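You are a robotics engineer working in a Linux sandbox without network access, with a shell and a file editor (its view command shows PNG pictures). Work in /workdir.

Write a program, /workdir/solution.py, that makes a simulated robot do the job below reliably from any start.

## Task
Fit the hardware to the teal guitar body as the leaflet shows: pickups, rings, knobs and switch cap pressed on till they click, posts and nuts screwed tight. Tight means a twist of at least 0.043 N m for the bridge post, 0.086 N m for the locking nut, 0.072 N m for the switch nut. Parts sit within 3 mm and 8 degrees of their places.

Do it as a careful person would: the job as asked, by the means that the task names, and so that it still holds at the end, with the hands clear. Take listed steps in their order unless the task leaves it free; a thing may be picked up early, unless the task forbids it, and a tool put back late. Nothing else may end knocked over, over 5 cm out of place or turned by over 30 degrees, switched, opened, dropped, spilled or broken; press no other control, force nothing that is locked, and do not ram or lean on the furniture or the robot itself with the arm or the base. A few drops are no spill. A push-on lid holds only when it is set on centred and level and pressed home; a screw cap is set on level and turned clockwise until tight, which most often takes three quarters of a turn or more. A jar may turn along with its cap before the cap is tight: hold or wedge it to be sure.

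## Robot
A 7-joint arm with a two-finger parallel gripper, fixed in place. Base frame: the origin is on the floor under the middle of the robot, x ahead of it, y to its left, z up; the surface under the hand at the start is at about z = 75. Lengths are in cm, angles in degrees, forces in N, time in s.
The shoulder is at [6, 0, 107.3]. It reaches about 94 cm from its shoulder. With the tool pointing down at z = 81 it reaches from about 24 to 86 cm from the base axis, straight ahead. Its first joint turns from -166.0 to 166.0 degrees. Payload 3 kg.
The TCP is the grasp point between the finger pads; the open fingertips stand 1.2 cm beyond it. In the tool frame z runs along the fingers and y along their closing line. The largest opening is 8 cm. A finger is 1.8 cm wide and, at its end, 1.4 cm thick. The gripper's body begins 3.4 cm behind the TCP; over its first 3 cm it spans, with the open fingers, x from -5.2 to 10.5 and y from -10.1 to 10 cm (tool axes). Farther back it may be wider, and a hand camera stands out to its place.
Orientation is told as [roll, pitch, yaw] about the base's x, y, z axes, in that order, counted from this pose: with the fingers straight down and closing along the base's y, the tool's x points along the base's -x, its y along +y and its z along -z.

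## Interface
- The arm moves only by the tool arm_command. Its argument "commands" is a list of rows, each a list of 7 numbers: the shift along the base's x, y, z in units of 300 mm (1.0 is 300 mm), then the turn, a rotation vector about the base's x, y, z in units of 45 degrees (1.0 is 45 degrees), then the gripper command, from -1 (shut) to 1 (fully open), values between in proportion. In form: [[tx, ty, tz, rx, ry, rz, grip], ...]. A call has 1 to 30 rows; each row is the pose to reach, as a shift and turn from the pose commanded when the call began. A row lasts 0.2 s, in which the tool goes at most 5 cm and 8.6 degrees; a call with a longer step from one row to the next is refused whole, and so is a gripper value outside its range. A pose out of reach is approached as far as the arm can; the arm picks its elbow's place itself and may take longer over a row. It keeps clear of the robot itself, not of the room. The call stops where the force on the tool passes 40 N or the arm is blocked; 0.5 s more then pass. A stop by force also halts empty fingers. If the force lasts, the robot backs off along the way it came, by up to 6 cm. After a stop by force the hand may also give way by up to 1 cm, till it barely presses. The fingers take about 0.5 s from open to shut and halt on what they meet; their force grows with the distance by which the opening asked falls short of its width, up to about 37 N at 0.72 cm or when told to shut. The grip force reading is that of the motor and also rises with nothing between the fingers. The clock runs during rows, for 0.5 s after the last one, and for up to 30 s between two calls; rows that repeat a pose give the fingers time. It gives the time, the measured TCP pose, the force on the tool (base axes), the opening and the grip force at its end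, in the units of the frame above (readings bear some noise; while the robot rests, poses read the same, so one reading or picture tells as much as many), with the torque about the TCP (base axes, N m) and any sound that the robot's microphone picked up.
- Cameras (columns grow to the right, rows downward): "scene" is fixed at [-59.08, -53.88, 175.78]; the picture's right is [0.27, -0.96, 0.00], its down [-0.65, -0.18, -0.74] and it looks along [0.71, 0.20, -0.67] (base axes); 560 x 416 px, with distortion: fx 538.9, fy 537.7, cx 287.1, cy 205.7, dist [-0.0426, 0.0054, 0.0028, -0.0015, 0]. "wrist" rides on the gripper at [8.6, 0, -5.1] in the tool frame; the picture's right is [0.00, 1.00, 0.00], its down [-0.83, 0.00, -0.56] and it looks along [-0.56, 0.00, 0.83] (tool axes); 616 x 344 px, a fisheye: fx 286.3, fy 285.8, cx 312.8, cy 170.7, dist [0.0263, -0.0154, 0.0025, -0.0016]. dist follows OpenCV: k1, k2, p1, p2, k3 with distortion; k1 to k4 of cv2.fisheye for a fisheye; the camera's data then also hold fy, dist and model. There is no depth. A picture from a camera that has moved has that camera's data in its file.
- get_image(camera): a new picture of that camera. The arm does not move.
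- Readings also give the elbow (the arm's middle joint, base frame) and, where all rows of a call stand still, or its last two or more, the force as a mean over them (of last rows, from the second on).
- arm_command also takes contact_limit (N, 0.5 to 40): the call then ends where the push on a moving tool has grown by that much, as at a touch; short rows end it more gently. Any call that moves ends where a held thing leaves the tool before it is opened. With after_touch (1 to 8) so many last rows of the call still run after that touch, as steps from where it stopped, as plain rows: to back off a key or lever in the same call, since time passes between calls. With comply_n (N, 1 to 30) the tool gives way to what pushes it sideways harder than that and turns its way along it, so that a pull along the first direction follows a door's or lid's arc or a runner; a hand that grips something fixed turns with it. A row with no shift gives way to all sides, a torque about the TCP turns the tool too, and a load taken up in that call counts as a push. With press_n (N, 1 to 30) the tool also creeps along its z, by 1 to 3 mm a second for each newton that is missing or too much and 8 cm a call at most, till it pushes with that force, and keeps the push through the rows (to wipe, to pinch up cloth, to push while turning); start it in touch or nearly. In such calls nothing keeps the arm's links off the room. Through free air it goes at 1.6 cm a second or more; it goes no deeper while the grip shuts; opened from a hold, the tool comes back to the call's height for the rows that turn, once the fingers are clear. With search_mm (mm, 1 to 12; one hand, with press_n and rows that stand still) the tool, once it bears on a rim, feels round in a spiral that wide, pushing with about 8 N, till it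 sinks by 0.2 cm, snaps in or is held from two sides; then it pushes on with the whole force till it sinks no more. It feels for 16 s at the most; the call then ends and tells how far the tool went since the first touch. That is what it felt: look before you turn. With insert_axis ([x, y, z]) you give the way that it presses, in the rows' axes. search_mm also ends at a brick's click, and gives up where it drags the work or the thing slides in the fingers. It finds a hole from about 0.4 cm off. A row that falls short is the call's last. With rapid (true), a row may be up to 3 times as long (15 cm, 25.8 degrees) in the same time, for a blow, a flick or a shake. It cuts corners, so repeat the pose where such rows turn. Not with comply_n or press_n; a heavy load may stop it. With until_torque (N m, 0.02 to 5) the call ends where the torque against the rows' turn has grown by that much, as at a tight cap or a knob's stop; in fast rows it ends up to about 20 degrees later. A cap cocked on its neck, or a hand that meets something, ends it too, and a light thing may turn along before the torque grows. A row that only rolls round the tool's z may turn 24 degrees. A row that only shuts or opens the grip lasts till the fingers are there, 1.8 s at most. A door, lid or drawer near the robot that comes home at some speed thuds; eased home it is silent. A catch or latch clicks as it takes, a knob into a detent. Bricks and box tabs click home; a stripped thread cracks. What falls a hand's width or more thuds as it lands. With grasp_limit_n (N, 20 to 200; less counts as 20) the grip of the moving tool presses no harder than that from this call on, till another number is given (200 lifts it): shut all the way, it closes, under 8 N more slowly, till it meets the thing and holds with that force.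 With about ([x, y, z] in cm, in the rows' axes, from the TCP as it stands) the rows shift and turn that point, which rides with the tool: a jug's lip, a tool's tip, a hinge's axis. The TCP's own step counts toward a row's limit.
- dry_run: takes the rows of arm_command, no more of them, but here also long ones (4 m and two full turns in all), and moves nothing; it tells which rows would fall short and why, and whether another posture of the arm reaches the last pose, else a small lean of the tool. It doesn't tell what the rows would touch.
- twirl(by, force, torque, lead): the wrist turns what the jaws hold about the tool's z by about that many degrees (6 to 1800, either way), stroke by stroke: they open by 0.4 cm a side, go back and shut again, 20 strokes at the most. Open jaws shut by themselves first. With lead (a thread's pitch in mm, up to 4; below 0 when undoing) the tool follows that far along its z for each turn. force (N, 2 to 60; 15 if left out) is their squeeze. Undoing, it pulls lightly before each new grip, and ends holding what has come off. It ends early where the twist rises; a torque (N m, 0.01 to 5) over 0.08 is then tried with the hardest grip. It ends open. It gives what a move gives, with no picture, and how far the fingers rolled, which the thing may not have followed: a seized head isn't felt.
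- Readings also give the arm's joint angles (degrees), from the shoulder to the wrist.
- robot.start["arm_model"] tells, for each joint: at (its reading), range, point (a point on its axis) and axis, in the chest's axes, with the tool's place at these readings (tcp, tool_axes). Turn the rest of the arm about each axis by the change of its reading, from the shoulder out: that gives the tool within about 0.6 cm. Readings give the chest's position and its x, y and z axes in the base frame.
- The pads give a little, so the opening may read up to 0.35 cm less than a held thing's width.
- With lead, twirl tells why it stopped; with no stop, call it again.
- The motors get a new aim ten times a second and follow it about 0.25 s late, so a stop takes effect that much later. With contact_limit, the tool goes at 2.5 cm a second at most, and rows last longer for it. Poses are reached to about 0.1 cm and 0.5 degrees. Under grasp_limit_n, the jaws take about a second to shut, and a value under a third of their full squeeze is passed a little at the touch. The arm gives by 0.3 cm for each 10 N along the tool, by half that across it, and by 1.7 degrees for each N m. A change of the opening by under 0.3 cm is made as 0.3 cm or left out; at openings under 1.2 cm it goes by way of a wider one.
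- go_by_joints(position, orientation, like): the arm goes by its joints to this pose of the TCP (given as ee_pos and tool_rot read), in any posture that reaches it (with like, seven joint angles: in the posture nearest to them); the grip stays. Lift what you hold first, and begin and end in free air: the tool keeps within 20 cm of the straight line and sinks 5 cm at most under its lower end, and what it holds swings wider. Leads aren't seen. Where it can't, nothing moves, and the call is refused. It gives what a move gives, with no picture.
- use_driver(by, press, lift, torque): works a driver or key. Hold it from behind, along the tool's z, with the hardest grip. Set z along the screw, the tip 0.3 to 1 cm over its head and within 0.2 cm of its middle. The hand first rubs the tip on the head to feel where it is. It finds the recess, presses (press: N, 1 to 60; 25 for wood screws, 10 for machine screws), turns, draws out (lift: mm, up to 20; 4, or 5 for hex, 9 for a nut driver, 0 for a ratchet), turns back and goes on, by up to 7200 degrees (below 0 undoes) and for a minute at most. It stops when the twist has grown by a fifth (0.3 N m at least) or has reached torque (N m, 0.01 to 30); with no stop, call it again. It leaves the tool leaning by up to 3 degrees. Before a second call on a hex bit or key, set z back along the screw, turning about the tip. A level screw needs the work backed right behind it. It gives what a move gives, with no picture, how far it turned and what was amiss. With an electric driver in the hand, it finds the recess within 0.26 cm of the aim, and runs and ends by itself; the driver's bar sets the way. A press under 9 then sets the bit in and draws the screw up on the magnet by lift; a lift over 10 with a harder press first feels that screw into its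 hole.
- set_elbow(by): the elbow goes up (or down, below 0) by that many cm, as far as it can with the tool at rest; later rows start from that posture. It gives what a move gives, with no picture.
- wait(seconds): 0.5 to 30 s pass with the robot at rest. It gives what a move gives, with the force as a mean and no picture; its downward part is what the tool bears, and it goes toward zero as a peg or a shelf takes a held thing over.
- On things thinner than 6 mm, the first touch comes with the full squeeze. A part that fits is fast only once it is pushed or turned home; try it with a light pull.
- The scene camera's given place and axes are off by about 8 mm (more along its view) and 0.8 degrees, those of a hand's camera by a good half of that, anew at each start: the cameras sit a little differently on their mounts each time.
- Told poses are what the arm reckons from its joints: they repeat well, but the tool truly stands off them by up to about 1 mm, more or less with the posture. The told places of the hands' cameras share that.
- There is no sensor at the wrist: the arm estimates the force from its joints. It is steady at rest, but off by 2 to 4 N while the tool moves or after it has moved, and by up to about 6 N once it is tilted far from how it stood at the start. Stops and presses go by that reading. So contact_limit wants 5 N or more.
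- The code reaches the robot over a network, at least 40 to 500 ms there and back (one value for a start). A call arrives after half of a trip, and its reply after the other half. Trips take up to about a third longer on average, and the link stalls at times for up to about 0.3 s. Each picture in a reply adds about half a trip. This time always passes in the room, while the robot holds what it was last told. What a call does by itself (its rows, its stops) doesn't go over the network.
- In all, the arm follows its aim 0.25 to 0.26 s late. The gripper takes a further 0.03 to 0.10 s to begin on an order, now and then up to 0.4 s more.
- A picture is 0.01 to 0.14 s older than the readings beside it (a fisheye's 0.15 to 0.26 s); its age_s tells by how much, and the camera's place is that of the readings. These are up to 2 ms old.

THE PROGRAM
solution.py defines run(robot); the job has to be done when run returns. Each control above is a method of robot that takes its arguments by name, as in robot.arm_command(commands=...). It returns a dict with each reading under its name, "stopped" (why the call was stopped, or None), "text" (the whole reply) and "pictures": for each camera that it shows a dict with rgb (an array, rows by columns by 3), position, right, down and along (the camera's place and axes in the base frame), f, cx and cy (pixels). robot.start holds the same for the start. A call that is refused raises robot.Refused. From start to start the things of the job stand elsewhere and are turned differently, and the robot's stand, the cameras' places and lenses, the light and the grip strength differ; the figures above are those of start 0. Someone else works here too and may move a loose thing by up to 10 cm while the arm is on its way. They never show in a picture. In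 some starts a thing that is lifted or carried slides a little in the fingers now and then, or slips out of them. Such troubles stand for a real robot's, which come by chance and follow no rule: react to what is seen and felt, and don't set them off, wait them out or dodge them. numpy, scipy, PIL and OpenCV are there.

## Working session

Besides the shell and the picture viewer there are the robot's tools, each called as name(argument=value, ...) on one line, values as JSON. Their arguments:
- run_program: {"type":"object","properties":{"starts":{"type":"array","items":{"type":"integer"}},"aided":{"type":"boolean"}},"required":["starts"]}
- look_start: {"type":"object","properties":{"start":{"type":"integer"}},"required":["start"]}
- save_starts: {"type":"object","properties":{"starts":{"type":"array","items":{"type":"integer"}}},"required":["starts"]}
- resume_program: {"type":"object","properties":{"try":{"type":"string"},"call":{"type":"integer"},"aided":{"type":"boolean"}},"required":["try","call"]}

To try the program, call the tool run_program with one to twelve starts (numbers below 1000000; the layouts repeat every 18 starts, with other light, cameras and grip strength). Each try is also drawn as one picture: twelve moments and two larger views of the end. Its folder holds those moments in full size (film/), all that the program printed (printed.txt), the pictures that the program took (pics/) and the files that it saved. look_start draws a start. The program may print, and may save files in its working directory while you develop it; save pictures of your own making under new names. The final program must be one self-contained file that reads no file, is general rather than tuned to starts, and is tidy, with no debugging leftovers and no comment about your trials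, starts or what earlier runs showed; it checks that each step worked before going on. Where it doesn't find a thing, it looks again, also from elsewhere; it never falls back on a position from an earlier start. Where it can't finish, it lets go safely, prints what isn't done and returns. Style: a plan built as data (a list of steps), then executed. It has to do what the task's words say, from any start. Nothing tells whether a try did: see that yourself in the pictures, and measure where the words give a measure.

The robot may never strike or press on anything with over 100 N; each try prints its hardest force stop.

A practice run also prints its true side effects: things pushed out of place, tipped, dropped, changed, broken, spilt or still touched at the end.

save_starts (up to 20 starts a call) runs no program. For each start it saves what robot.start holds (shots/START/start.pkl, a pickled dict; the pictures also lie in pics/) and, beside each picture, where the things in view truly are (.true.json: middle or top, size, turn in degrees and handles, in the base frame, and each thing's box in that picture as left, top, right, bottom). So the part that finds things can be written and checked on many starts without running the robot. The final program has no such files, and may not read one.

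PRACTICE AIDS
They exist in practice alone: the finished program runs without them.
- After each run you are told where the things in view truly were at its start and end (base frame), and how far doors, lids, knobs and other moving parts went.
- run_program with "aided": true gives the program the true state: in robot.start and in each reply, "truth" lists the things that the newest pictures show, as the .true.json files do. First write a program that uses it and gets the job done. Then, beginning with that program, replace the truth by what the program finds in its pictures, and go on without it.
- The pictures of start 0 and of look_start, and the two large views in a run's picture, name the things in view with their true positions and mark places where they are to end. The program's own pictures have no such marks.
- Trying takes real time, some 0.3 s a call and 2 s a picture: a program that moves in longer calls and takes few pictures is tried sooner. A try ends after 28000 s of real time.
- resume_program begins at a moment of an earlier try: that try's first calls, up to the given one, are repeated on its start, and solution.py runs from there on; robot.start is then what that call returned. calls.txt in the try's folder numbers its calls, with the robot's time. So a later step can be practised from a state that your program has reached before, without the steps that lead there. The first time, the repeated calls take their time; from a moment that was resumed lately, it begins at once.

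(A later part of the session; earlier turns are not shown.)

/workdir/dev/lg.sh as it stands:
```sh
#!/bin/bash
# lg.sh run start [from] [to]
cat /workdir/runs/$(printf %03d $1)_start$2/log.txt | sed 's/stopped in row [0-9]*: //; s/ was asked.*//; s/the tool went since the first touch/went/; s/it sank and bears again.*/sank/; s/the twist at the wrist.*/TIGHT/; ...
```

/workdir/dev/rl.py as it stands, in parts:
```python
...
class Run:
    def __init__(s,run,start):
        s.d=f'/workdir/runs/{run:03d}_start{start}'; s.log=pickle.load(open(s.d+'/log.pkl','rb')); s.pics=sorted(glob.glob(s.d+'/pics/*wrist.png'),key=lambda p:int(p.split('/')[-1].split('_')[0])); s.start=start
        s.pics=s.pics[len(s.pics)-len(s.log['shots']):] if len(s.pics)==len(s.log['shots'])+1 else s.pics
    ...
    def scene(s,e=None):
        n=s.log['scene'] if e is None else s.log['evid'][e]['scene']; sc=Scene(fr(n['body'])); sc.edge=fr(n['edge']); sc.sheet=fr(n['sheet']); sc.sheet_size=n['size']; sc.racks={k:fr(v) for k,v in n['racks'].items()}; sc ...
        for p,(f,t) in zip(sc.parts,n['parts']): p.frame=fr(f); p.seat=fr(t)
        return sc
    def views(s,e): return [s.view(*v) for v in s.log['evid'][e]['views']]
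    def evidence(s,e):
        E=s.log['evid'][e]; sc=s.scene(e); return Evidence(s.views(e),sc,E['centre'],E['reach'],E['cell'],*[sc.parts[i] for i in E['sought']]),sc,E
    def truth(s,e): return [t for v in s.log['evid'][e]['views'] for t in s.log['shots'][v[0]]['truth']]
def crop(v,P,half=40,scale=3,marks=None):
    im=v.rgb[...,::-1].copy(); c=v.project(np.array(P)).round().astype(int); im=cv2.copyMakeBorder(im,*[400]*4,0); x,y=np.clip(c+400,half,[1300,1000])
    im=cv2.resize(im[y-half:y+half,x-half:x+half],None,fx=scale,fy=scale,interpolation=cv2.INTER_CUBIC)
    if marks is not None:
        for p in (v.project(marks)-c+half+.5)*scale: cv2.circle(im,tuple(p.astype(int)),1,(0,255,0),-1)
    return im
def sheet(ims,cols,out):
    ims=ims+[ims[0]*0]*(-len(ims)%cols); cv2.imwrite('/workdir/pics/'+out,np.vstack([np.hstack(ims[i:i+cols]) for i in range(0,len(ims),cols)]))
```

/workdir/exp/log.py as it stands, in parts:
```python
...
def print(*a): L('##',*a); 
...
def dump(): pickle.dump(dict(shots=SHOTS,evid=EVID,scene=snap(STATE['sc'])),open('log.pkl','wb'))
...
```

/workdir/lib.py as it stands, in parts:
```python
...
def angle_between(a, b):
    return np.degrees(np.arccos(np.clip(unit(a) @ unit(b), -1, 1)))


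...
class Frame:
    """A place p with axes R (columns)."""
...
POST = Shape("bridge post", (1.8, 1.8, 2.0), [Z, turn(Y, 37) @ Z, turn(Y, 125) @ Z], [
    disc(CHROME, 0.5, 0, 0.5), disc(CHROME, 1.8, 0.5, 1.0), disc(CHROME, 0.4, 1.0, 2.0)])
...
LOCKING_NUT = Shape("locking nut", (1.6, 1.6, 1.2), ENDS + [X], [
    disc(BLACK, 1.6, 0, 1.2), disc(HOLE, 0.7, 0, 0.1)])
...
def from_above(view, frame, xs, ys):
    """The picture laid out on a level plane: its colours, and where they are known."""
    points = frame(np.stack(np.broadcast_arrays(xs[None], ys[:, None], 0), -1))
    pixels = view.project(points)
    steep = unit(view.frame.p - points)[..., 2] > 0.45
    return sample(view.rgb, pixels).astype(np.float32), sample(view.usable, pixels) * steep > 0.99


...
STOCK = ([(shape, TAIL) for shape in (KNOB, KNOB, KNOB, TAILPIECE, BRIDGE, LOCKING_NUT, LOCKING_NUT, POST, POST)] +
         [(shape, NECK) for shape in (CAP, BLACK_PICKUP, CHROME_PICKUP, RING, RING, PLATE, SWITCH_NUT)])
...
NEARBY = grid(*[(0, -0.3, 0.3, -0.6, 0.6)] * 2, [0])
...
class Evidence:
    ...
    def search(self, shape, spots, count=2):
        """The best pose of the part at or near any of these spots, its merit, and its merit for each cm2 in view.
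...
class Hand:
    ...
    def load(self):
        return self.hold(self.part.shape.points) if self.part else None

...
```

View /workdir/pics/q1.png

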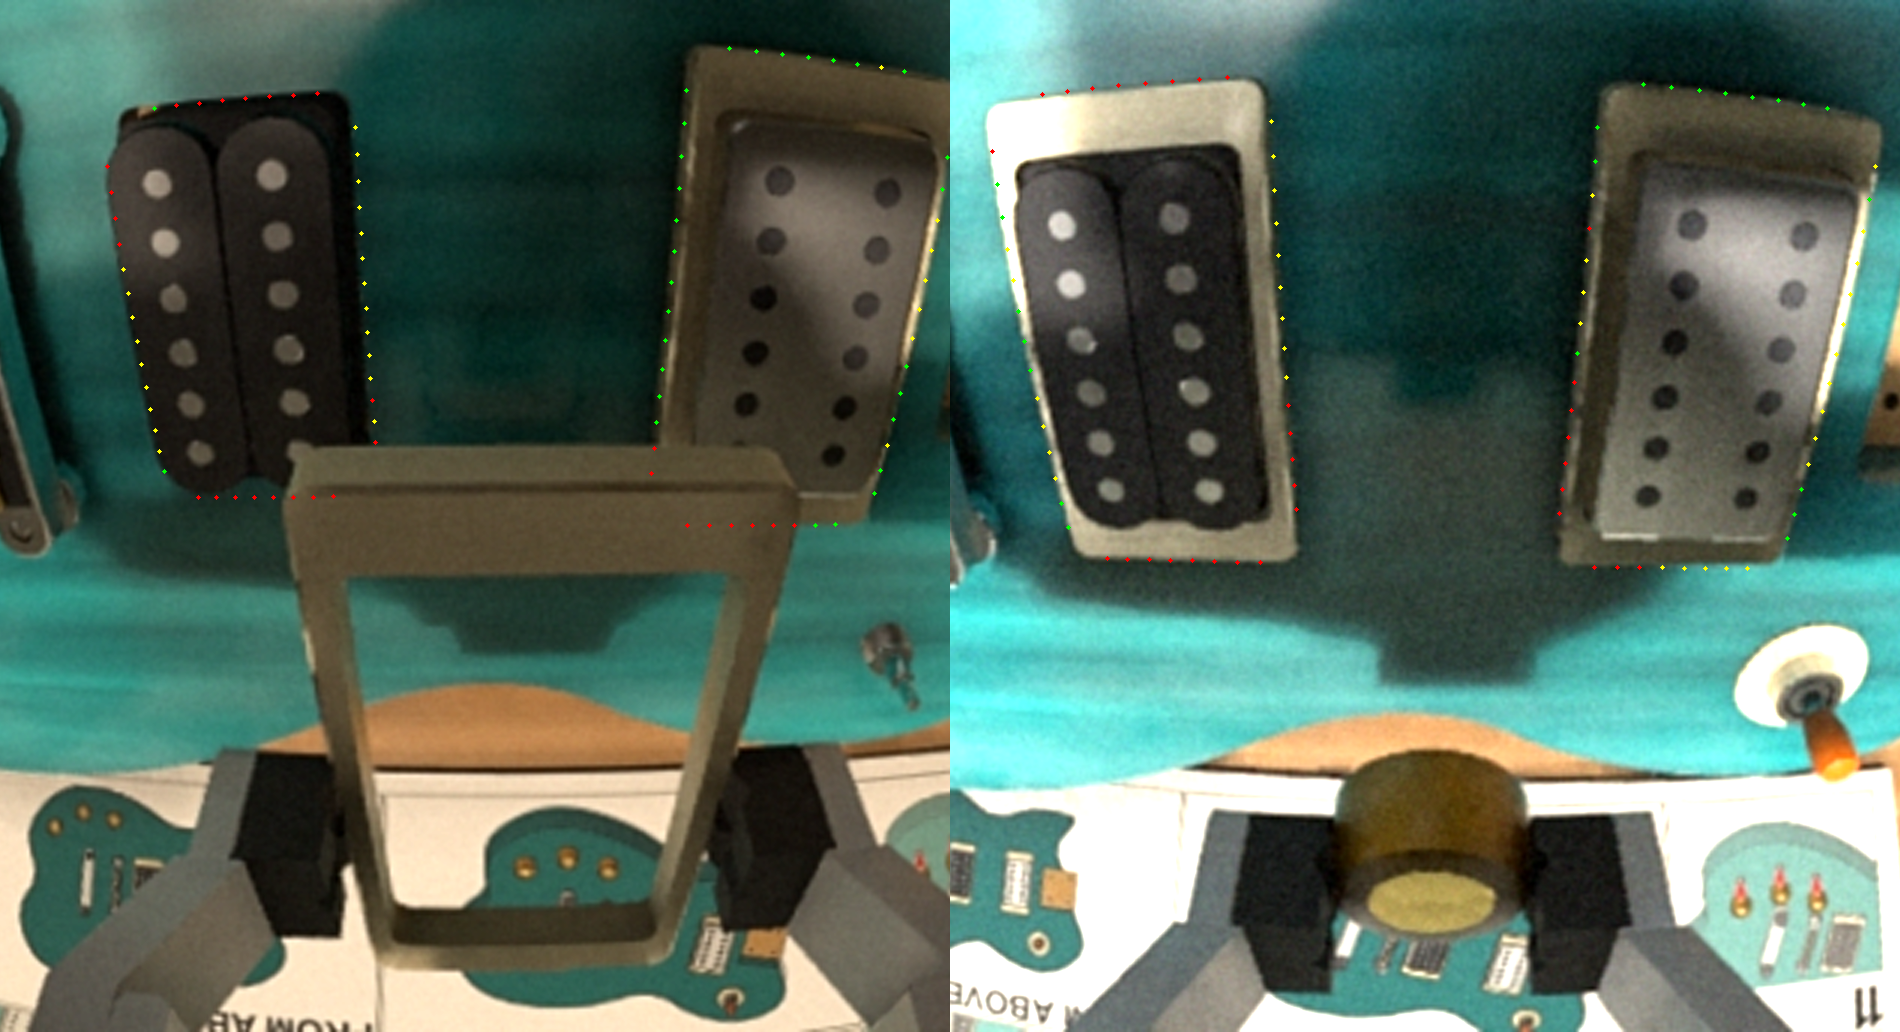

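```bash
cd /workdir && for s in 36 37 39 40 41 42 43 44 45 46; do echo "== $s" $(dev/lg.sh 22 $s | awk '/FIT/{f=substr($3,1,3) substr($4,1,3); sub(/\(.*/,"",f); x=""} /hops/{x=x"H"$3} /comply_n/{x=x"c"} /search_mm/{x=x"s"} /entered/{gsub(/[\[\]]/,""); printf "%s%s(%s,%s) ", f, (x?":"x:""), $6,$7}'); done; dev/lg.sh 22 36 2040 2135 | grep -v "touch True\|settle\|calibr\|width" | head -20
```

```text
== 36 bripos(-0.05,0.01) bripos(-0.03,0.03) tai(-0.03,0.07) locnut(-0.01,0.06) locnut(0.,0.04) bri:c(-0.11,-0.01) chrpic:c(-0.06,-0.01) blapic(-0.04,-0.03) picrin:cs(-0.11,0.04) picrin:cs(-0.1,0.13) swipla(-0.,0.09) swinut(0.03,0.) swicap(0.04,-0.01) kno:c(-0.1,-0.02) kno:c(-0.07,0.03)
== 37 bripos(0.01,-0.01) bripos(0.03,0.02) tai(-0.01,0.04) locnut(0.08,-0.02) locnut(0.04,-0.07) bri(0.03,0.01) chrpic(0.05,0.01) blapic(0.03,0.03) picrin(0.,0.07) picrin(0.02,0.01) swipla(0.07,0.01) swinut(0.,-0.04) swicap:cs(0.26,0.11) kno:cs(0.06,-0.19) kno:cs(-0.03,-0.22) kno:cs(-0.09,-0.22)
== 39 bripos(-0.,0.07) bripos(-0.02,-0.01) tai(-0.03,0.03) locnut(-0.05,0.05) locnut(0.08,0.06) bri(0.01,-0.01) chrpic(0.02,0.01) blapic(-0.03,0.03) picrin:cs(-0.14,0.16) picrin:cs(-0.03,0.14) swipla(-0.04,-0.07) swinut(-0.,0.06) swicap(0.01,-0.02) kno(-0.02,-0.05) kno:cs(-0.05,-0.14) kno:cs(-0.05,-0.06)
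== 40 bripos(-0.04,-0.01) bripos:H3(-0.09,0.14) tai:c(-0.1,0.03) locnut:H3(-0.11,0.08) locnut(-0.,0.1) bri(-0.07,0.03) chrpic(-0.08,-0.06) blapic:cs(-0.1,-0.1) picrin:c(-0.04,0.06) picrin:cs(-0.16,-0.04) swipla:cs(0.04,-0.11) swinut(-0.05,0.04) swicap(-0.06,-0.08) kno:cs(-0.19,-0.11) kno:cs(-0.1,-0.02) kno:cs(-0.13,-0.05)
== 41 bripos(-0.01,0.03) bripos(-0.03,0.) tai:c(-0.01,-0.11) locnut(-0.06,0.09) locnut(-0.01,0.05) bri(-0.03,0.03) chrpic:cs(-0.1,-0.06) blapic(-0.02,-0.03) picrin(0.01,-0.1) picrin(-0.07,-0.05) swipla(-0.06,-0.06) swinut(-0.02,0.02) swicap:c(-0.01,-0.08) kno:cs(-0.13,-0.12) kno:cs(-0.08,0.06) kno:c(-0.07,-0.11)
== 42 bripos(-0.02,0.) bripos(-0.03,0.01) tai(-0.01,0.02) locnut(-0.02,0.04) locnut(-0.03,-0.01) bri(-0.05,-0.05) chrpic(-0.06,0.02) blapic:c(-0.07,-0.17) picrin:c(-0.03,0.05) picrin:cs(-0.06,0.06) swipla(-0.03,-0.04) swinut(-0.03,-0.) swicap(0.02,0.04) kno(-0.07,0.03) kno:cs(-0.12,-0.02)
== 43 bripos(-0.02,0.) bripos(-0.01,0.03) tai(-0.09,0.04) locnut(-0.05,0.04) locnut(-0.04,0.06) bri(-0.05,-0.01) chrpic:cs(-0.07,-0.12) blapic(-0.06,-0.1) picrin(-0.03,-0.05) picrin:cs(-0.13,0.04) swipla:cs(-0.2,-0.06) swinut(0.02,-0.01) swicap:cs(-0.18,-0.18) kno:cs(-0.1,-0.03) kno:cs(-0.13,0.) kno(-0.06,-0.04)
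== 44 bripos(-0.03,0.08) bripos(0.03,0.) tai(-0.02,0.02) locnut(0.,0.07) locnut(0.06,0.06) bri(0.,-0.04) chrpic:cs(-0.16,0.05) blapic(0.02,-0.01) picrin(0.,-0.) picrin:cs(-0.03,0.19) swipla:cs(-0.08,-0.11) swinut(0.04,0.02) swicap(-0.03,-0.01) kno:c(-0.04,-0.02) kno(-0.02,-0.) kno(-0.01,-0.07)
== 45 bripos(0.01,0.02) bripos(0.06,0.02) tai:c(0.03,0.06) locnut(0.03,0.01) locnut:H18(0.05,-0.3) locnut(0.01,0.05) locnut(0.04,0.01) bri(0.03,0.01) chrpic(0.02,-0.01) blapic(-0.02,-0.05) picrin(-0.02,-0.01) picrin(0.03,0.04) swipla:cs(0.05,-0.22) swinut(0.06,0.01) swicap(0.03,-0.01) kno:c(-0.,-0.09) kno:cs(-0.04,-0.15) kno:cs(-0.02,-0.09)
== 46 bripos(-0.02,-0.01) bripos(0.02,0.09) tai(-0.06,0.05) locnut(-0.,0.08) locnut(0.02,0.02) bri:cs(-0.15,0.03) chrpic:c(-0.07,-0.06) blapic(-0.04,0.) picrin(0.01,0.) picrin(-0.07,-0.03) swipla(-0.03,-0.03) swinut(0.01,0.01) swicap:cs(-0.17,-0.07) kno:cs(-0.19,-0.01) kno:cs(-0.17,-0.05) kno:cscs(-0.06,-0.01)
 2043 track [ 0.01 -0.01] 0.45 yaw -90 n 50 held true-est [ 0.04 -0.06 -0.04] tilt 0
 2056 #728 press_n=6,comply_n=2,insert_axis=[0, 0, -1] [-10.22 10.4 2.2 ] F [ 1. -2. 1.] w 2.36 
 2060 entered h 0.25 off [-0.07 0.03]
 2063 #731 contact_limit=22 [-10.25 10.4 1.46] F [ 3. -2. -0.] w 2.36 heard: snap TOUCH
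 2066 ## fitted: knob
 2066 FIT knob (-14.8, 7.6) call 733 cpu 94
 2090 close e30 knob at [-23. 10.5 -3.4] r31 tilt 180 TRUE tilt 180 err [0.1 0. 0.1] q 0.98
 2090 grasp pitch -28 roll 0 w 2.5 open 3.9 part in tool [ 0.16 -0. 0.95]
 2114 #755 contact_limit=5 [-23.1 10.84 -2.68] F [ 1. -0. 1.] w 3.92 the force on the tool passed its limit at [ 18 54 -67 168 135 61 -120]
 2121 set down at [-34.8 0.2 -1.4] r46 pitch 52 tilt 100
 2124 REFUSED go_by_joints it found no way there; nothing moved
 2124 REFUSED go_by_joints it found no way there; nothing moved
 2124 REFUSED go_by_joints it found no way there; nothing moved
 2124 ## trouble: the hand did not get there: None
 2130 set down at [-33.5 -0. -1.5] r45 pitch -28 tilt 179
 2130 REFUSED go_by_joints it found no way there; nothing moved
 2130 REFUSED go_by_joints it found no way there; nothing moved
 2130 REFUSED go_by_joints it found no way there; nothing moved
 2130 ## trouble: the hand did not get there: None
 2135 set down at [-35.5 -0. -1.5] r46 pitch -28 tilt 179
```

```bash
cd /workdir && dev/lg.sh 22 38 240 2900 | grep -v "touch True\|settle\|calibr\|width" | awk 'NR<=45' | cut -c1-135
```

```text
 257 #76 lead=0.5,torque=0.085 [-3.78 -3.77 1.54] F [-1. -2. 1.] w 2.81 720.0 [ 54 24 -2 132 -1 24 10]
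 268 #77 lead=0.5,torque=0.085 [-3.79 -3.79 1.53] F [-1. -1. 1.] w 2.79 2.0 TIGHT
 280 ## fitted: bridge post
 280 FIT bridge post (-3.8, 3.7) call 83 cpu 57
 305 close e4 bridge post at [-35. 15.9 -3.6] r40 tilt 125 TRUE tilt 125 err [-25.1 -21.2 -0.1] q 0.42
 326 stock e5 [-35. 16. -3.] 6 views; sought [('bridge post', False)] missing ['bridge post']
 348 stock e6 [-32. -1. -3.] 6 views; sought [('bridge post', False)] missing ['bridge post']
 372 stock e7 [0. 0. 0.] 6 views; sought [('bridge post', True)] missing []
 398 close e9 bridge post at [ 5.6 -3.5 0.7] r54 tilt 125 TRUE tilt 0 err [-6.8 6.5 -0.4] q 0.24
 398 stock e10 [0. 0. 0.] 6 views; sought [('bridge post', True)] missing []
 424 close e12 bridge post at [-11.2 -4.3 0.6] r52 tilt 125 TRUE tilt 0 err [ 5.6 -4.8 -0.4] q 0.27
 445 stock e13 [35. -1. -3.] 6 views; sought [('bridge post', False)] missing ['bridge post']
 445 grasp pitch 0 roll -0 w 1.8 open 3.2 part in tool [0. 0. 0.75]
 477 set down at [-33. 5.7 -1.6] r48 pitch 0 tilt 125
 518 close e15 bridge post at [-33.2 5.7 -2.5] r48 tilt 125 TRUE tilt 125 err [-19.1 -12.7 1. ] q 0.46
 538 stock e16 [-33. 6. -2.] 6 views; sought [('bridge post', False)] missing ['bridge post']
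 561 stock e17 [-32. -1. -3.] 6 views; sought [('bridge post', False)] missing ['bridge post']
 587 stock e18 [0. 0. 0.] 6 views; sought [('bridge post', True)] missing []
 612 close e20 bridge post at [-11.5 -4.3 0.7] r52 tilt 125 TRUE tilt 0 err [ 5.8 -5. -0.4] q 0.27
 612 stock e21 [0. 0. 0.] 6 views; sought [('bridge post', True)] missing []
 640 close e23 bridge post at [-13.3 -6.4 0.6] r54 tilt 125 TRUE tilt 0 err [ 8.5 -4.9 -0.4] q 0.24
 661 stock e24 [35. -1. -3.] 6 views; sought [('bridge post', False)] missing ['bridge post']
 661 grasp pitch -24 roll 0 w 1.8 open 3.2 part in tool [-0.03 0. 0.97]
 695 set down at [-33.4 6.3 -1.5] r47 pitch 52 tilt 49
 742 close e26 bridge post at [-32.8 5.9 -2.4] r47 tilt 125 TRUE tilt 125 err [-19.6 -12.5 1.2] q 0.41
 762 stock e27 [-33. 6. -2.] 6 views; sought [('bridge post', False)] missing ['bridge post']
 785 stock e28 [-32. -1. -3.] 6 views; sought [('bridge post', False)] missing ['bridge post']
 810 stock e29 [0. 0. 0.] 6 views; sought [('bridge post', True)] missing []
 835 close e31 bridge post at [-11.2 -4.3 0.6] r52 tilt 125 TRUE tilt 0 err [ 5.6 -4.8 -0.5] q 0.26
 835 stock e32 [0. 0. 0.] 6 views; sought [('bridge post', True)] missing []
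 861 close e34 bridge post at [ 6.2 -5. 0.6] r55 tilt 125 TRUE tilt 0 err [-6.2 7.9 -0.4] q 0.16
 880 stock e35 [35. -1. -3.] 6 views; sought [('bridge post', False)] missing ['bridge post']
 880 grasp pitch 52 roll -0 w 1.8 open 3.2 part in tool [-0.48 -0. 0.78]
 911 set down at [-33.7 4.1 -1.6] r49 pitch -28 tilt 45
 958 close e37 bridge post at [-33.6 3.5 -2.5] r50 tilt 125 TRUE tilt 125 err [-17.4 -11.4 1. ] q 0.48
 978 stock e38 [-33. 4. -2.] 6 views; sought [('bridge post', False)] missing ['bridge post']
 1001 stock e39 [-32. -1. -3.] 6 views; sought [('bridge post', False)] missing ['bridge post']
 1026 stock e40 [0. 0. 0.] 6 views; sought [('bridge post', True)] missing []
 1051 close e42 bridge post at [-13.1 -0.1 0.6] r48 tilt 125 TRUE tilt 0 err [ 4. -9.1 -0.4] q 0.25
 1051 stock e43 [0. 0. 0.] 6 views; sought [('bridge post', True)] missing []
 1077 close e45 bridge post at [-11.4 -3.9 0.6] r52 tilt 125 TRUE tilt 0 err [ 5.5 -5.4 -0.4] q 0.24
 1100 stock e46 [35. -1. -3.] 6 views; sought [('bridge post', False)] missing ['bridge post']
 1100 grasp pitch -24 roll 0 w 1.8 open 3.2 part in tool [-0.03 0. 0.97]
 1134 set down at [-32.4 4.3 -1.5] r49 pitch 52 tilt 49
 1180 close e48 bridge post at [-32.1 3.8 -2.4] r49 tilt 125 TRUE tilt 125 err [-18.7 -10.6 1.1] q 0.41
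```

```bash
cd /workdir && dev/lg.sh 22 38 0 120 | grep -v "touch True\|settle\|calibr\|width" | cut -c1-150; cat > dev/t6.py <<'E'
from rl import *
R=Run(22,38)
for e in (1,2):
    E=R.log['evid'][e]; print(E['centre'],E['t'])
sc=R.scene(3)
for p in sc.parts[:9]: print(p.shape.name,p.frame and (p.frame.p,round(angle_between(p.frame.up,Z))))
ims=[]
for P in ([71.3,26.8,75.7],[46.1,5.7,75.6]):
    ims+=[crop(v,P,25,4) for v in R.views(1)]
ims+=[crop(v,P,35,20/7) for v in R.views(4)]
sheet(ims,6,'q2.png')
ev,sc,E=R.evidence(1)
for P in ([71.3,26.8,75.7],[46.1,5.7,75.6]):
    for sh in (POST,LOCKING_NUT):
        f,m,q=ev.search(sh,np.array(P)+NEARBY,1); print(P,sh.name,f.p,round(angle_between(f.up,Z)),round(m,1),round(q,2))
E
cd dev; OMP_NUM_THREADS=1 python3 t6.py
```

```text
 0 REFUSED go_by_joints it found no way there; nothing moved
 76 stock e0 [35. -1. -3.] 6 views; sought 7 missing ['knob', 'knob', 'knob', 'tailpiece', 'bridge', 'locking nut', 'locking nut', 'bridge post', 'bri
 76 stock e1 [-32. -1. -3.] 6 views; sought 9 missing []
 76 set up: body [32.66 41.6 79.25] yaw 135.0 r49 mount [0.59 0.04 0.19] [-0.19 0.2 -0.36] cpu 56
 76 FIT bridge post (-3.8, -3.7) call 46 cpu 56
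 118 close e2 bridge post at [-28.9 2. -2. ] r49 tilt 0 TRUE tilt 0 err [-0. -0.2 0.1] q 0.89
 118 grasp pitch 0 roll 0 w 0.4 open 3.2 part in tool [0. 0. 1.45]
[56.21 19.31 76.45] 75.7
[51.7  19.77 77.21] 117.5
knob (array([56.37,  9.72, 76.95]), 0)
knob (array([47.02, 23.  , 76.34]), 40)
knob (array([67.53, 29.09, 76.36]), 38)
tailpiece (array([63.99, 18.81, 76.72]), 0)
bridge (array([62.06, 24.06, 76.88]), 0)
locking nut (array([44.68, 17.28, 76.7 ]), 0)
locking nut (array([71.1 , 26.48, 75.81]), 90)
bridge post (array([37.97, 41.54, 80.33]), 0)
bridge post (array([46.12,  5.41, 75.84]), 37)
[71.3, 26.8, 75.7] bridge post [71.36 26.65 75.76] 125 12.7 0.67
[71.3, 26.8, 75.7] locking nut [71.09 26.47 75.83] 90 8.9 0.53
[46.1, 5.7, 75.6] bridge post [46.23  5.61 75.63] 125 5.5 0.54
[46.1, 5.7, 75.6] locking nut [46.12  5.56 75.59] 0 8.2 0.79
```

View /workdir/pics/q2.png

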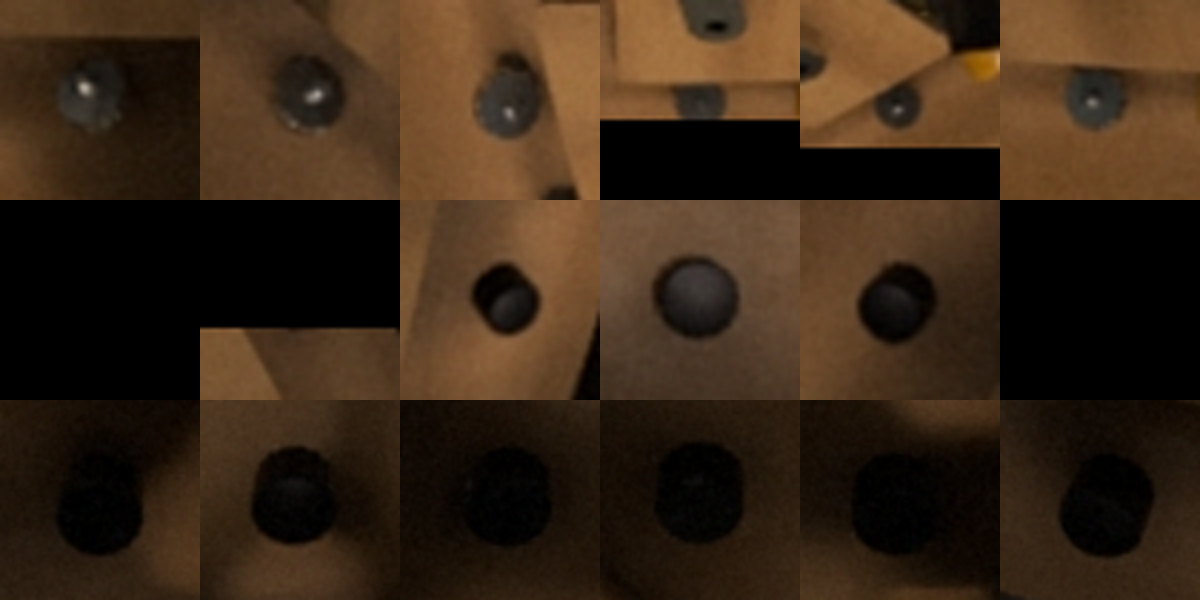

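```bash
cd /workdir && F='grep -v settle\|calibr\|width'; dev/lg.sh 22 40 1490 1600 | $F | head -24; echo; dev/lg.sh 22 40 1850 2100 | $F | grep -v "touch True" | head -22; echo; dev/lg.sh 22 41 100 155 | $F;  echo; dev/lg.sh 22 44 960 1100 | $F | grep -v "touch True" | head; echo;  dev/lg.sh 22 46 1020 1420 | $F | grep -v "touch True" | head -30
```

```text
 1492 close e21 switch plate at [39.5 8.5 -1.9] r59 tilt 0 TRUE tilt 0 err [-0.1 0.2 0.1] q 0.91
 1492 grasp pitch 0 roll 0 w 3.4 open 4.8 part in tool [0. 0. 0.95]
 1512 track [ 0.01 -0.04] -0.07 yaw -90 n 40 held true-est [ 0.17 -0. -0.03] tilt 1
 1524 touch True tips 0.64 foot 0.74
 1526 #537 press_n=6,comply_n=2,insert_axis=[0, 0, -1] [15.04 -8.53 1.84] F [-2. -1. 6.] w 3.21 
 1529 #538 press_n=5,search_mm=3,insert_axis=[0, 0, -1] [14.84 -8.59 1.21] F [ 1. -1. 5.] w 3.21 went: [0.07, -0.19, -0.63] the force on the tool pass
 1529 ## trouble: the force on the tool passed its limit at 40 N 
 1533 set down at [31.9 3.6 -1.9] r57 pitch -0 tilt 0
 1543 touch True tips -3.04 foot -2.94
 1549 FIT switch plate (15.0, -8.4) call 549 cpu 94
 1562 close e22 switch plate at [32.1 3.9 -2.9] r57 tilt 0 TRUE tilt 0 err [-0. 0.1 0.1] q 0.96
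 1562 grasp pitch 0 roll 0 w 3.4 open 4.8 part in tool [0. 0. 0.95]
 1572 #561 contact_limit=6 [32.02 3.86 -1.84] F [ 0. -1. 2.] w 4.81 TOUCH
 1580 touch True tips -3.07 
 1581 #569 [32. 3.94 -1.87] F [-1. -2. 5.] w 4.21 the force on the tool passed its limit at [ 55 35 -12 120 15 27 -10]
 1581 ## trouble: the force on the tool passed its limit at 40 N 
 1584 FIT switch plate (15.0, -8.4) call 571 cpu 94
 1598 close e23 switch plate at [32.4 3.9 -2.9] r57 tilt 0 TRUE tilt 0 err [-0. 0.1 0.1] q 0.95
 1598 grasp pitch 0 roll 0 w 3.4 open 4.8 part in tool [0. 0. 0.95]

 1863 #647 lead=1.0,torque=0.11 [14.97 -8.44 1.59] F [-0. -2. 1.] w 2.81 677.0 TIGHT
 1874 ## fitted: switch nut
 1874 FIT switch cap (15.0, -8.4) call 653 cpu 96
 1900 close e26 switch cap at [26.3 11.2 -3.6] r48 tilt 90 TRUE tilt 90 err [0.1 0.1 0.1] q 1.22
 1900 ## trouble: the fingers cannot get at the switch cap
 1905 FIT switch cap (15.0, -8.4) call 668 cpu 98
 1931 close e28 switch cap at [26.3 11.2 -3.6] r48 tilt 90 TRUE tilt 90 err [0.1 0.1 0.1] q 1.23
 1931 ## trouble: the fingers cannot get at the switch cap
 1935 FIT switch cap (15.0, -8.4) call 680 cpu 100
 1961 close e30 switch cap at [26.3 11.2 -3.6] r48 tilt 90 TRUE tilt 90 err [0. 0.1 0.1] q 1.25
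 1961 ## trouble: the fingers cannot get at the switch cap
 1966 FIT switch cap (15.0, -8.4) call 692 cpu 102
 1992 close e32 switch cap at [26.3 11.2 -3.6] r48 tilt 90 TRUE tilt 90 err [0.1 0.1 0.1] q 1.23
 1992 DRAG
 2007 #708 press_n=6 [25.47 11.25 -1.98] F [-2. -1. 5.] w 0.0 
 2011 #709 press_n=6 [21.96 11.32 -3. ] F [-1. 1. 4.] w 0.0 
 2037 close e34 switch cap at [25.5 11.2 -3.7] r47 tilt 90 TRUE tilt 90 err [-0. 0.2 0.1] q 1.33
 2037 grasp pitch 4 roll 0 w 1.6 open 3.0 part in tool [-0.73 0. 0.93]
 2069 set down at [33.5 11.3 -1.6] r53 pitch 0 tilt 90

 121 close e2 bridge post at [-39.7 -4.3 -2.1] r49 tilt 0 TRUE tilt 0 err [-0.1 0. 0.1] q 0.84
 121 grasp pitch 0 roll 0 w 0.4 open 3.2 part in tool [0. 0. 1.45]
 142 track [ 0.03 -0.01] -0.01 yaw -90 n 88 held true-est [-11.44 -32.95 9.67] tilt 0
 150 touch False tips 0.70 foot -0.60
 150 ## trouble: the part does not sit in the jaws as it should
 155 FIT bridge post (-3.8, -3.7) call 66 cpu 54

 992 hops 38 False
 996 track [-0.05 0.03] 0.01 yaw -90 n 87 held true-est [ 0.22 -0.02 0.01] tilt 180
 1002 gauge dz 0.01
 1092 hops 38 False
 1094 ## trouble: the locking nut did not go in
 1098 set down at [-29.1 1.5 -1.7] r47 pitch -0 tilt 1

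 1065 #309 lead=0.9,torque=0.12 [-8.53 4.26 2.96] F [-2. 1. -0.] w 2.52 720.0 [ 41 6 -33 160 10 15 0]
 1066 #310 by=-0.7800000000000011 [-8.53 4.27 2.96] F [ 2. 2. -0.] w 2.52 [ 60 9 -49 160 21 16 -8]
 1084 #311 lead=0.9,torque=0.12 [-8.5 4.3 2.93] F [-2. -0. 0.] w 2.02 101.0 the force on the tool passed its limit at 40 N 
 1084 ## trouble: the force on the tool passed its limit at 40 N 
 1087 FIT locking nut (-8.6, 4.1) call 313 cpu 68
 1104 stock e11 [-9. 4. 3.] 6 views; sought [('locking nut', False)] missing ['locking nut']
 1122 stock e12 [-33. -1. -3.] 6 views; sought [('locking nut', False)] missing ['locking nut']
 1144 stock e13 [0. 0. 0.] 6 views; sought [('locking nut', False)] missing ['locking nut']
 1159 stock e14 [35. -6. -3.] 6 views; sought [('locking nut', False)] missing ['locking nut']
 1159 ## trouble: the locking nut is nowhere to be seen
 1170 FIT locking nut (-8.6, 4.1) call 364 cpu 85
 1185 stock e15 [-9. 4. 3.] 6 views; sought [('locking nut', False)] missing ['locking nut']
 1203 stock e16 [-33. -1. -3.] 6 views; sought [('locking nut', False)] missing ['locking nut']
 1225 stock e17 [0. 0. 0.] 6 views; sought [('locking nut', False)] missing ['locking nut']
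 1241 stock e18 [35. -6. -3.] 6 views; sought [('locking nut', False)] missing ['locking nut']
 1241 ## trouble: the locking nut is nowhere to be seen
 1252 FIT locking nut (-8.6, 4.1) call 414 cpu 102
 1266 stock e19 [-9. 4. 3.] 6 views; sought [('locking nut', False)] missing ['locking nut']
 1285 stock e20 [-33. -1. -3.] 6 views; sought [('locking nut', False)] missing ['locking nut']
 1307 stock e21 [0. 0. 0.] 6 views; sought [('locking nut', False)] missing ['locking nut']
 1322 stock e22 [35. -6. -3.] 6 views; sought [('locking nut', False)] missing ['locking nut']
 1322 ## trouble: the locking nut is nowhere to be seen
 1332 FIT locking nut (-8.6, 4.1) call 464 cpu 119
 1347 stock e23 [-9. 4. 3.] 6 views; sought [('locking nut', True)] missing []
 1370 close e25 locking nut at [-8.4 4.2 1.8] r37 tilt 0 TRUE tilt 0 err [ 0.1 0.1 -0.2] q 0.79
 1370 grasp pitch 0 roll 0 w 1.6 open 3.0 part in tool [0. 0. 0.9]
 1381 #493 contact_limit=7 [-8.47 4.23 2.75] F [-0. 1. -1.] w 1.49 TOUCH
 1382 #494 contact_limit=7 [-8.43 4.28 2.74] F [-3. 1. 2.] w 1.49 TOUCH
 1411 #495 lead=0.9,torque=0.12 [-8.39 4.27 2.76] F [-0. 2. -2.] w 2.52 155.0 TIGHT
```

```bash
cd /workdir && F='grep -v settle\|calibr\|width'; dev/lg.sh 22 44 860 1400 | $F | grep "close\|FIT\|##\|set down\|hops" | head -24; echo; dev/lg.sh 22 45 500 1250 | $F | grep "close\|FIT\|##\|set down\|hops\|track" | head -40;echo; dev/lg.sh 22 45 1650 1745 | $F | head -20
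```

```text
 874 close e11 locking nut at [-29.3 -0.7 -2.4] r49 tilt 0 TRUE tilt 180 err [ 0.2 -0.1 0.1] q 0.79
 992 hops 38 False
 1092 hops 38 False
 1094 ## trouble: the locking nut did not go in
 1098 set down at [-29.1 1.5 -1.7] r47 pitch -0 tilt 1
 1112 FIT locking nut (-8.6, 4.1) call 407 cpu 66
 1125 close e12 locking nut at [-29. 1.5 -2.4] r47 tilt 0 TRUE tilt 180 err [0.2 0. 0.1] q 0.87
 1239 hops 36 False
 1337 hops 36 False
 1338 ## trouble: the locking nut did not go in
 1342 set down at [-29. 2.5 -1.7] r47 pitch -0 tilt 0
 1357 FIT locking nut (-8.6, 4.1) call 532 cpu 68
 1379 close e14 locking nut at [-29. 2.4 -2.5] r47 tilt 180 TRUE tilt 180 err [ 0.1 -0. -0. ] q 0.99

 505 ## fitted: tailpiece
 505 FIT locking nut (-8.6, -4.1) call 166 cpu 59
 530 close e6 locking nut at [-21.3 -6.1 -3.6] r49 tilt 0 TRUE tilt 180 err [ 0.1 -0. 0. ] q 0.98
 553 track [-0.06 0. ] 0.00 yaw -90 n 86 held true-est [-0.02 0.05 -0.03] tilt 180
 708 ## trouble: the jaws are shut, and hold nothing
 712 FIT locking nut (-8.6, -4.1) call 209 cpu 60
 748 close e9 locking nut at [-5.4 -2.7 0.6] r44 tilt 0 TRUE tilt 90 err [-0.1 -0. -0.2] q 0.96
 769 track [ 0.05 -0.02] 0.09 yaw -90 n 86 held true-est [-0.06 -0.02 -0.18] tilt 91
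 823 hops 18 True
 846 ## trouble: the jaws are shut, and hold nothing
 850 FIT locking nut (-8.6, -4.1) call 279 cpu 63
 883 close e12 locking nut at [-17.6 -8. 0.8] r50 tilt 90 TRUE tilt 90 err [ 0.1 -0.1 0. ] q 0.86
 901 set down at [-31. 2.6 -1.3] r46 pitch 0 tilt 90
 934 close e14 locking nut at [-30.6 3.4 -2.3] r45 tilt 90 TRUE tilt 90 err [-0. -0. -0.1] q 0.85
 955 ## trouble: the locking nut was not between the fingers as expected
 958 FIT locking nut (-8.6, -4.1) call 342 cpu 69
 975 close e16 locking nut at [-29.9 4.7 -2.3] r43 tilt 90 TRUE tilt 90 err [-0. -0.1 -0.1] q 0.84
 995 set down at [-30.5 2.9 -1.4] r45 pitch -28 tilt 10
 1026 close e17 locking nut at [-30.1 2.6 -2.6] r45 tilt 0 TRUE tilt 0 err [ 0. -0. -0.1] q 0.82
 1043 track [-0.02 0.04] -0.31 yaw -90 n 85 held true-est [0.12 0.07 0.02] tilt 1
 1045 ## trouble: the held thing left the tool; the commanded pose is now the measured one
 1049 FIT locking nut (-8.6, -4.1) call 392 cpu 71
 1075 close e19 locking nut at [5.9 8.1 0.5] r35 tilt 0 TRUE tilt 0 err [ 0.1 -0. -0. ] q 0.95
 1093 track [ 0.01 -0.02] 0.05 yaw -90 n 86 held true-est [ 0.1 -0.01 0. ] tilt 0

 1656 track [-0.01 -0.04] -0.02 yaw -90 n 80 held true-est [ 0.01 0.07 -0.04] tilt 0
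 1665 touch True tips 0.44 foot -0.94
 1665 entered h -0.92 off [ 0.02 -0.01]
 1668 #577 contact_limit=22 [10.84 0.09 1.54] F [-2. -1. 1.] w 3.76 heard: snap TOUCH
 1670 ## fitted: chrome pickup
 1670 FIT black pickup (1.0, 0) call 579 cpu 82
 1682 close e25 black pickup at [ 38. -10.7 -2. ] r68 tilt 0 TRUE tilt 0 err [ 0.1 -0. -0. ] q 0.88
 1682 grasp pitch 0 roll 0 w 3.8 open 5.2 part in tool [0. 0. 1.45]
 1703 track [0. 0.03] -0.05 yaw -90 n 65 held true-est [0.17 0.03 0.02] tilt 0
 1715 touch True tips 0.76 foot -0.56
 1716 #604 press_n=6,comply_n=2,insert_axis=[0, 0, -1] [ 1. -0.04 1.92] F [-1. -3. 4.] w 3.73 
 1719 touch True tips 0.76 foot -0.56
 1723 track [0.04 0.04] 0.03 yaw -90 n 65 held true-est [0.13 0.02 0.29] tilt 1
 1734 touch True tips 0.77 foot -0.55
 1736 #616 press_n=6,comply_n=2,insert_axis=[0, 0, -1] [ 1.02 -0.09 1.93] F [-1. -1. 5.] w 3.73 
 1739 touch True tips 0.77 foot -0.55
 1741 ## trouble: the black pickup did not go in
 1745 set down at [-34. -3. -0.6] r51 pitch -0 tilt 0
```

```bash
cd /workdir && dev/lg.sh 22 45 553 710 | head -14; cat > dev/t7.py <<'E'
from rl import *
ims=[]
def add(st,e):
    R=Run(22,st); E=R.log['evid'][e]; T=min([t for t in R.truth(e) if t['name']=='locking nut'],key=lambda t:np.linalg.norm(t['centre']-E['centre']))
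    vs=R.views(e)[:6]; row=[]
    for v in vs:
        c=crop(v,T['centre'],28,3.5).astype(np.float32); row.append(np.clip(255*(c/ max(np.percentile(c[60:136,60:136],97),30))**.8,0,255).astype(np.uint8))
    print(st,e,T['tilt'],len(vs)); return row+[row[0]*0]*(6-len(row))
for st,e in ((44,11),(44,12),(44,14),(45,6),(45,9),(45,17)): ims+=add(st,e)
sheet(ims,6,'q3.png')
E
cd dev; OMP_NUM_THREADS=1 python3 t7.py
```

```text
 553 track [-0.06 0. ] 0.00 yaw -90 n 86 held true-est [-0.02 0.05 -0.03] tilt 180
 560 touch True tips 0.33 foot -0.01
 560 gauge dz -0.01
 565 settle [-0.01 -0.01 -0.01] [-0.01 -0.01 -0.01] 0
 570 touch True tips 2.48 foot 2.14
 570 entered h 2.15 off [0.03 0.01]
 616 #201 lead=0.9,torque=0.12 [-8.47 -4.06 3.7 ] F [-3. -2. -1.] w 2.53 720.0 [ 22 14 -22 145 13 23 -12]
 617 #202 by=-1.1999999999999886 [-8.47 -4.06 3.7 ] F [1. 0. 0.] w 2.53 [ 45 19 -43 144 30 26 -23]
 664 #203 lead=0.9,torque=0.12 [-8.42 -4.06 3.75] F [-0. -1. -2.] w 2.53 720.0 [ 17 14 -18 145 10 22 -9]
 666 #204 by=-0.9199999999999875 [-8.39 -4.05 3.73] F [ 1. -1. -2.] w 2.53 [ 38 16 -36 145 24 24 -19]
 706 #205 lead=0.9,torque=0.12 [-8.43 -4. 3.4 ] F [-2. 0. -1.] w 0.0 500.0 the grip shut on nothing [ 12 14 -13 145 7 22 -46]
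 708 #206 lead=0.9,torque=0.12 [-8.43 -4. 3.4 ] F [-2. 0. -1.] w 0.0 0.0 the jaws are shut, and hold nothing [ 12 14 -13 145 7 22 -46]
 708 ## trouble: the jaws are shut, and hold nothing
44 11 180 3
44 12 180 3
44 14 180 6
45 6 180 6
45 9 90 6
45 17 0 3
```

View /workdir/pics/q3.png

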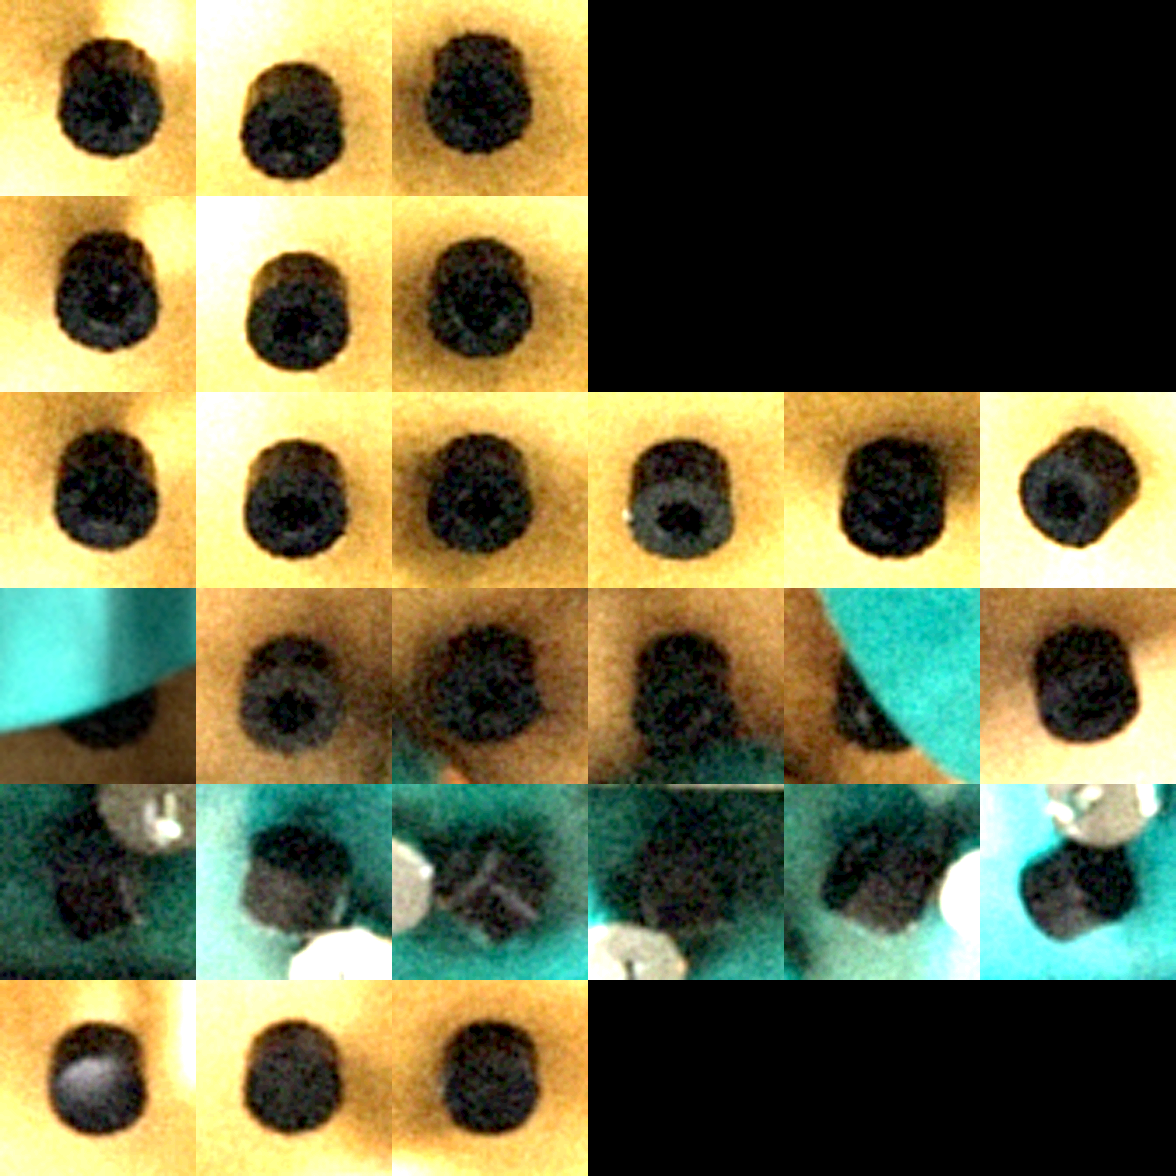

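```bash
cd /workdir && ls runs | grep -c . ; ls runs/*/log.pkl | sed 's#/log.pkl##; s#runs/##' | tr '\n' ' '; cat > dev/nut0.py <<'E'
from rl import *
import os
out=[]
for f in sorted(glob.glob('/workdir/runs/*/log.pkl')):
    run,st=os.path.basename(os.path.dirname(f)).split('_start'); R=Run(int(run),int(st))
    for e,E in enumerate(R.log['evid']):
        if E['cell']!=0.05 or not E['sought'] or STOCK[E['sought'][0]][0] is not LOCKING_NUT: continue
        nx=R.log['evid'][e+1] if e+1<len(R.log['evid']) else None
        if nx and nx['cell']==.05 and nx['views'][:1] and E['views'] and nx['views'][0][0]==E['views'][0][0]: continue
        try:
            T=min([t for t in R.truth(e) if t['name']=='locking nut'],key=lambda t:np.linalg.norm(t['centre']-E['centre']))
            if np.linalg.norm(T['centre']-E['centre'])>1.5: continue
            ev,sc,E=R.evidence(e); F,m,q=ev.search(LOCKING_NUT,E['centre']+NEARBY)
        except Exception as x: print('skip',run,st,e,repr(x)[:50]); continue
        out.append(dict(run=int(run),st=int(st),e=e,tilt=T['tilt'],F=(F.p,F.R),q=q))
pickle.dump(out,open('/tmp/nuts.pkl','wb')); print(len(out),[(o['tilt'].__round__(),round(angle_between(o['F'][1][:,2],Z))) for o in out])
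E
cd dev; OMP_NUM_THREADS=1 timeout 550 python3 nut0.py | tail -5
```

```text
82
003_start8 005_start7 006_start13 006_start4 012_start0 012_start13 013_start1 013_start11 013_start14 013_start2 013_start4 013_start5 013_start7 013_start8 015_start16 015_start3 015_start6 015_start9 016_start10 016_start12 016_start15 016_start17 017_start0 017_start13 017_start6 018_start1 018_start10 018_start13 018_start14 018_start16 018_start17 018_start2 018_start3 018_start4 018_start5 018_start7 018_start9 019_start1 019_start10 019_start13 019_start5 020_start10 020_start14 020_start4 022_start36 022_start37 022_start38 022_start39 022_start40 022_start41 022_start42 022_start43 022_start44 022_start45 022_start46 022_start47 Traceback (most recent call last):
  File "/workdir/dev/nut0.py", line 5, in <module>
    run,st=os.path.basename(os.path.dirname(f)).split('_start'); R=Run(int(run),int(st))
                                                                   ~~~^^^^^^^^^^^^^^^^^^
  File "/workdir/dev/rl.py", line 10, in __init__
    s.pics=s.pics[len(s.pics)-len(s.log['shots']):] if len(s.pics)==len(s.log['shots'])+1 else s.pics
                                                                        ~~~~~^^^^^^^^^
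TypeError: list indices must be integers or slices, not str
```

```bash
cd /workdir/dev && sed -i "s#sorted(glob.glob('/workdir/runs/\*/log.pkl'))#sorted(glob.glob('/workdir/runs/01[5-9]*/log.pkl')+glob.glob('/workdir/runs/02*/log.pkl'))#" nut0.py && OMP_NUM_THREADS=1 timeout 550 python3 nut0.py | tail -5 | cut -c1-1200; cat > nut1.py <<'E'
from rl import *
D=pickle.load(open('/tmp/nuts.pkl','rb'))
def stat(views,top):
    xs=np.arange(-1,1.01,.05); rr=np.hypot(*np.meshgrid(xs,xs)); res=[]
    k1=(rr<.27).astype(np.float32); k2=((rr>.42)&(rr<.62)).astype(np.float32); k1/=k1.sum(); k2/=k2.sum()
    for v in views:
        ys=np.arange(-1.2,1.21,.05); rgb,known=from_above(v,Frame(top),ys,ys); g=rgb.astype(np.float32).mean(-1)
        c=cv2.matchTemplate(g,k1,cv2.TM_CCORR); a=cv2.matchTemplate(g,k2,cv2.TM_CCORR)
        res.append((c[4,4],a[4,4],((a-c)/(a+3))[2:7,2:7].max()))
    return np.array(res)
for o in sorted(D,key=lambda o:o['tilt']):
    if 20<o['tilt']<160: continue
    R=Run(o['run'],o['st']); s=stat(R.views(o['e']),o['F'][0]+.6*Z)
    print(o['st'],round(o['tilt']),round(angle_between(o['F'][1][:,2],Z)),' '.join('%d/%d'%(c,a) for c,a,_ in s),'|',((s[:,1]-s[:,0])/(s[:,1]+3)).round(2))
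E
OMP_NUM_THREADS=1 python3 nut1.py | cut -c1-130
```

```text
Traceback (most recent call last):
  File "/workdir/dev/nut0.py", line 5, in <module>
    run,st=os.path.basename(os.path.dirname(f)).split('_start'); R=Run(int(run),int(st))
                                                                   ~~~^^^^^^^^^^^^^^^^^^
  File "/workdir/dev/rl.py", line 10, in __init__
    s.pics=s.pics[len(s.pics)-len(s.log['shots']):] if len(s.pics)==len(s.log['shots'])+1 else s.pics
                                                                        ~~~~~^^^^^^^^^
TypeError: list indices must be integers or slices, not str
Traceback (most recent call last):
  File "/workdir/dev/nut1.py", line 2, in <module>
    D=pickle.load(open('/tmp/nuts.pkl','rb'))
                  ~~~~^^^^^^^^^^^^^^^^^^^^^^
FileNotFoundError: [Errno 2] No such file or directory: '/tmp/nuts.pkl'
```

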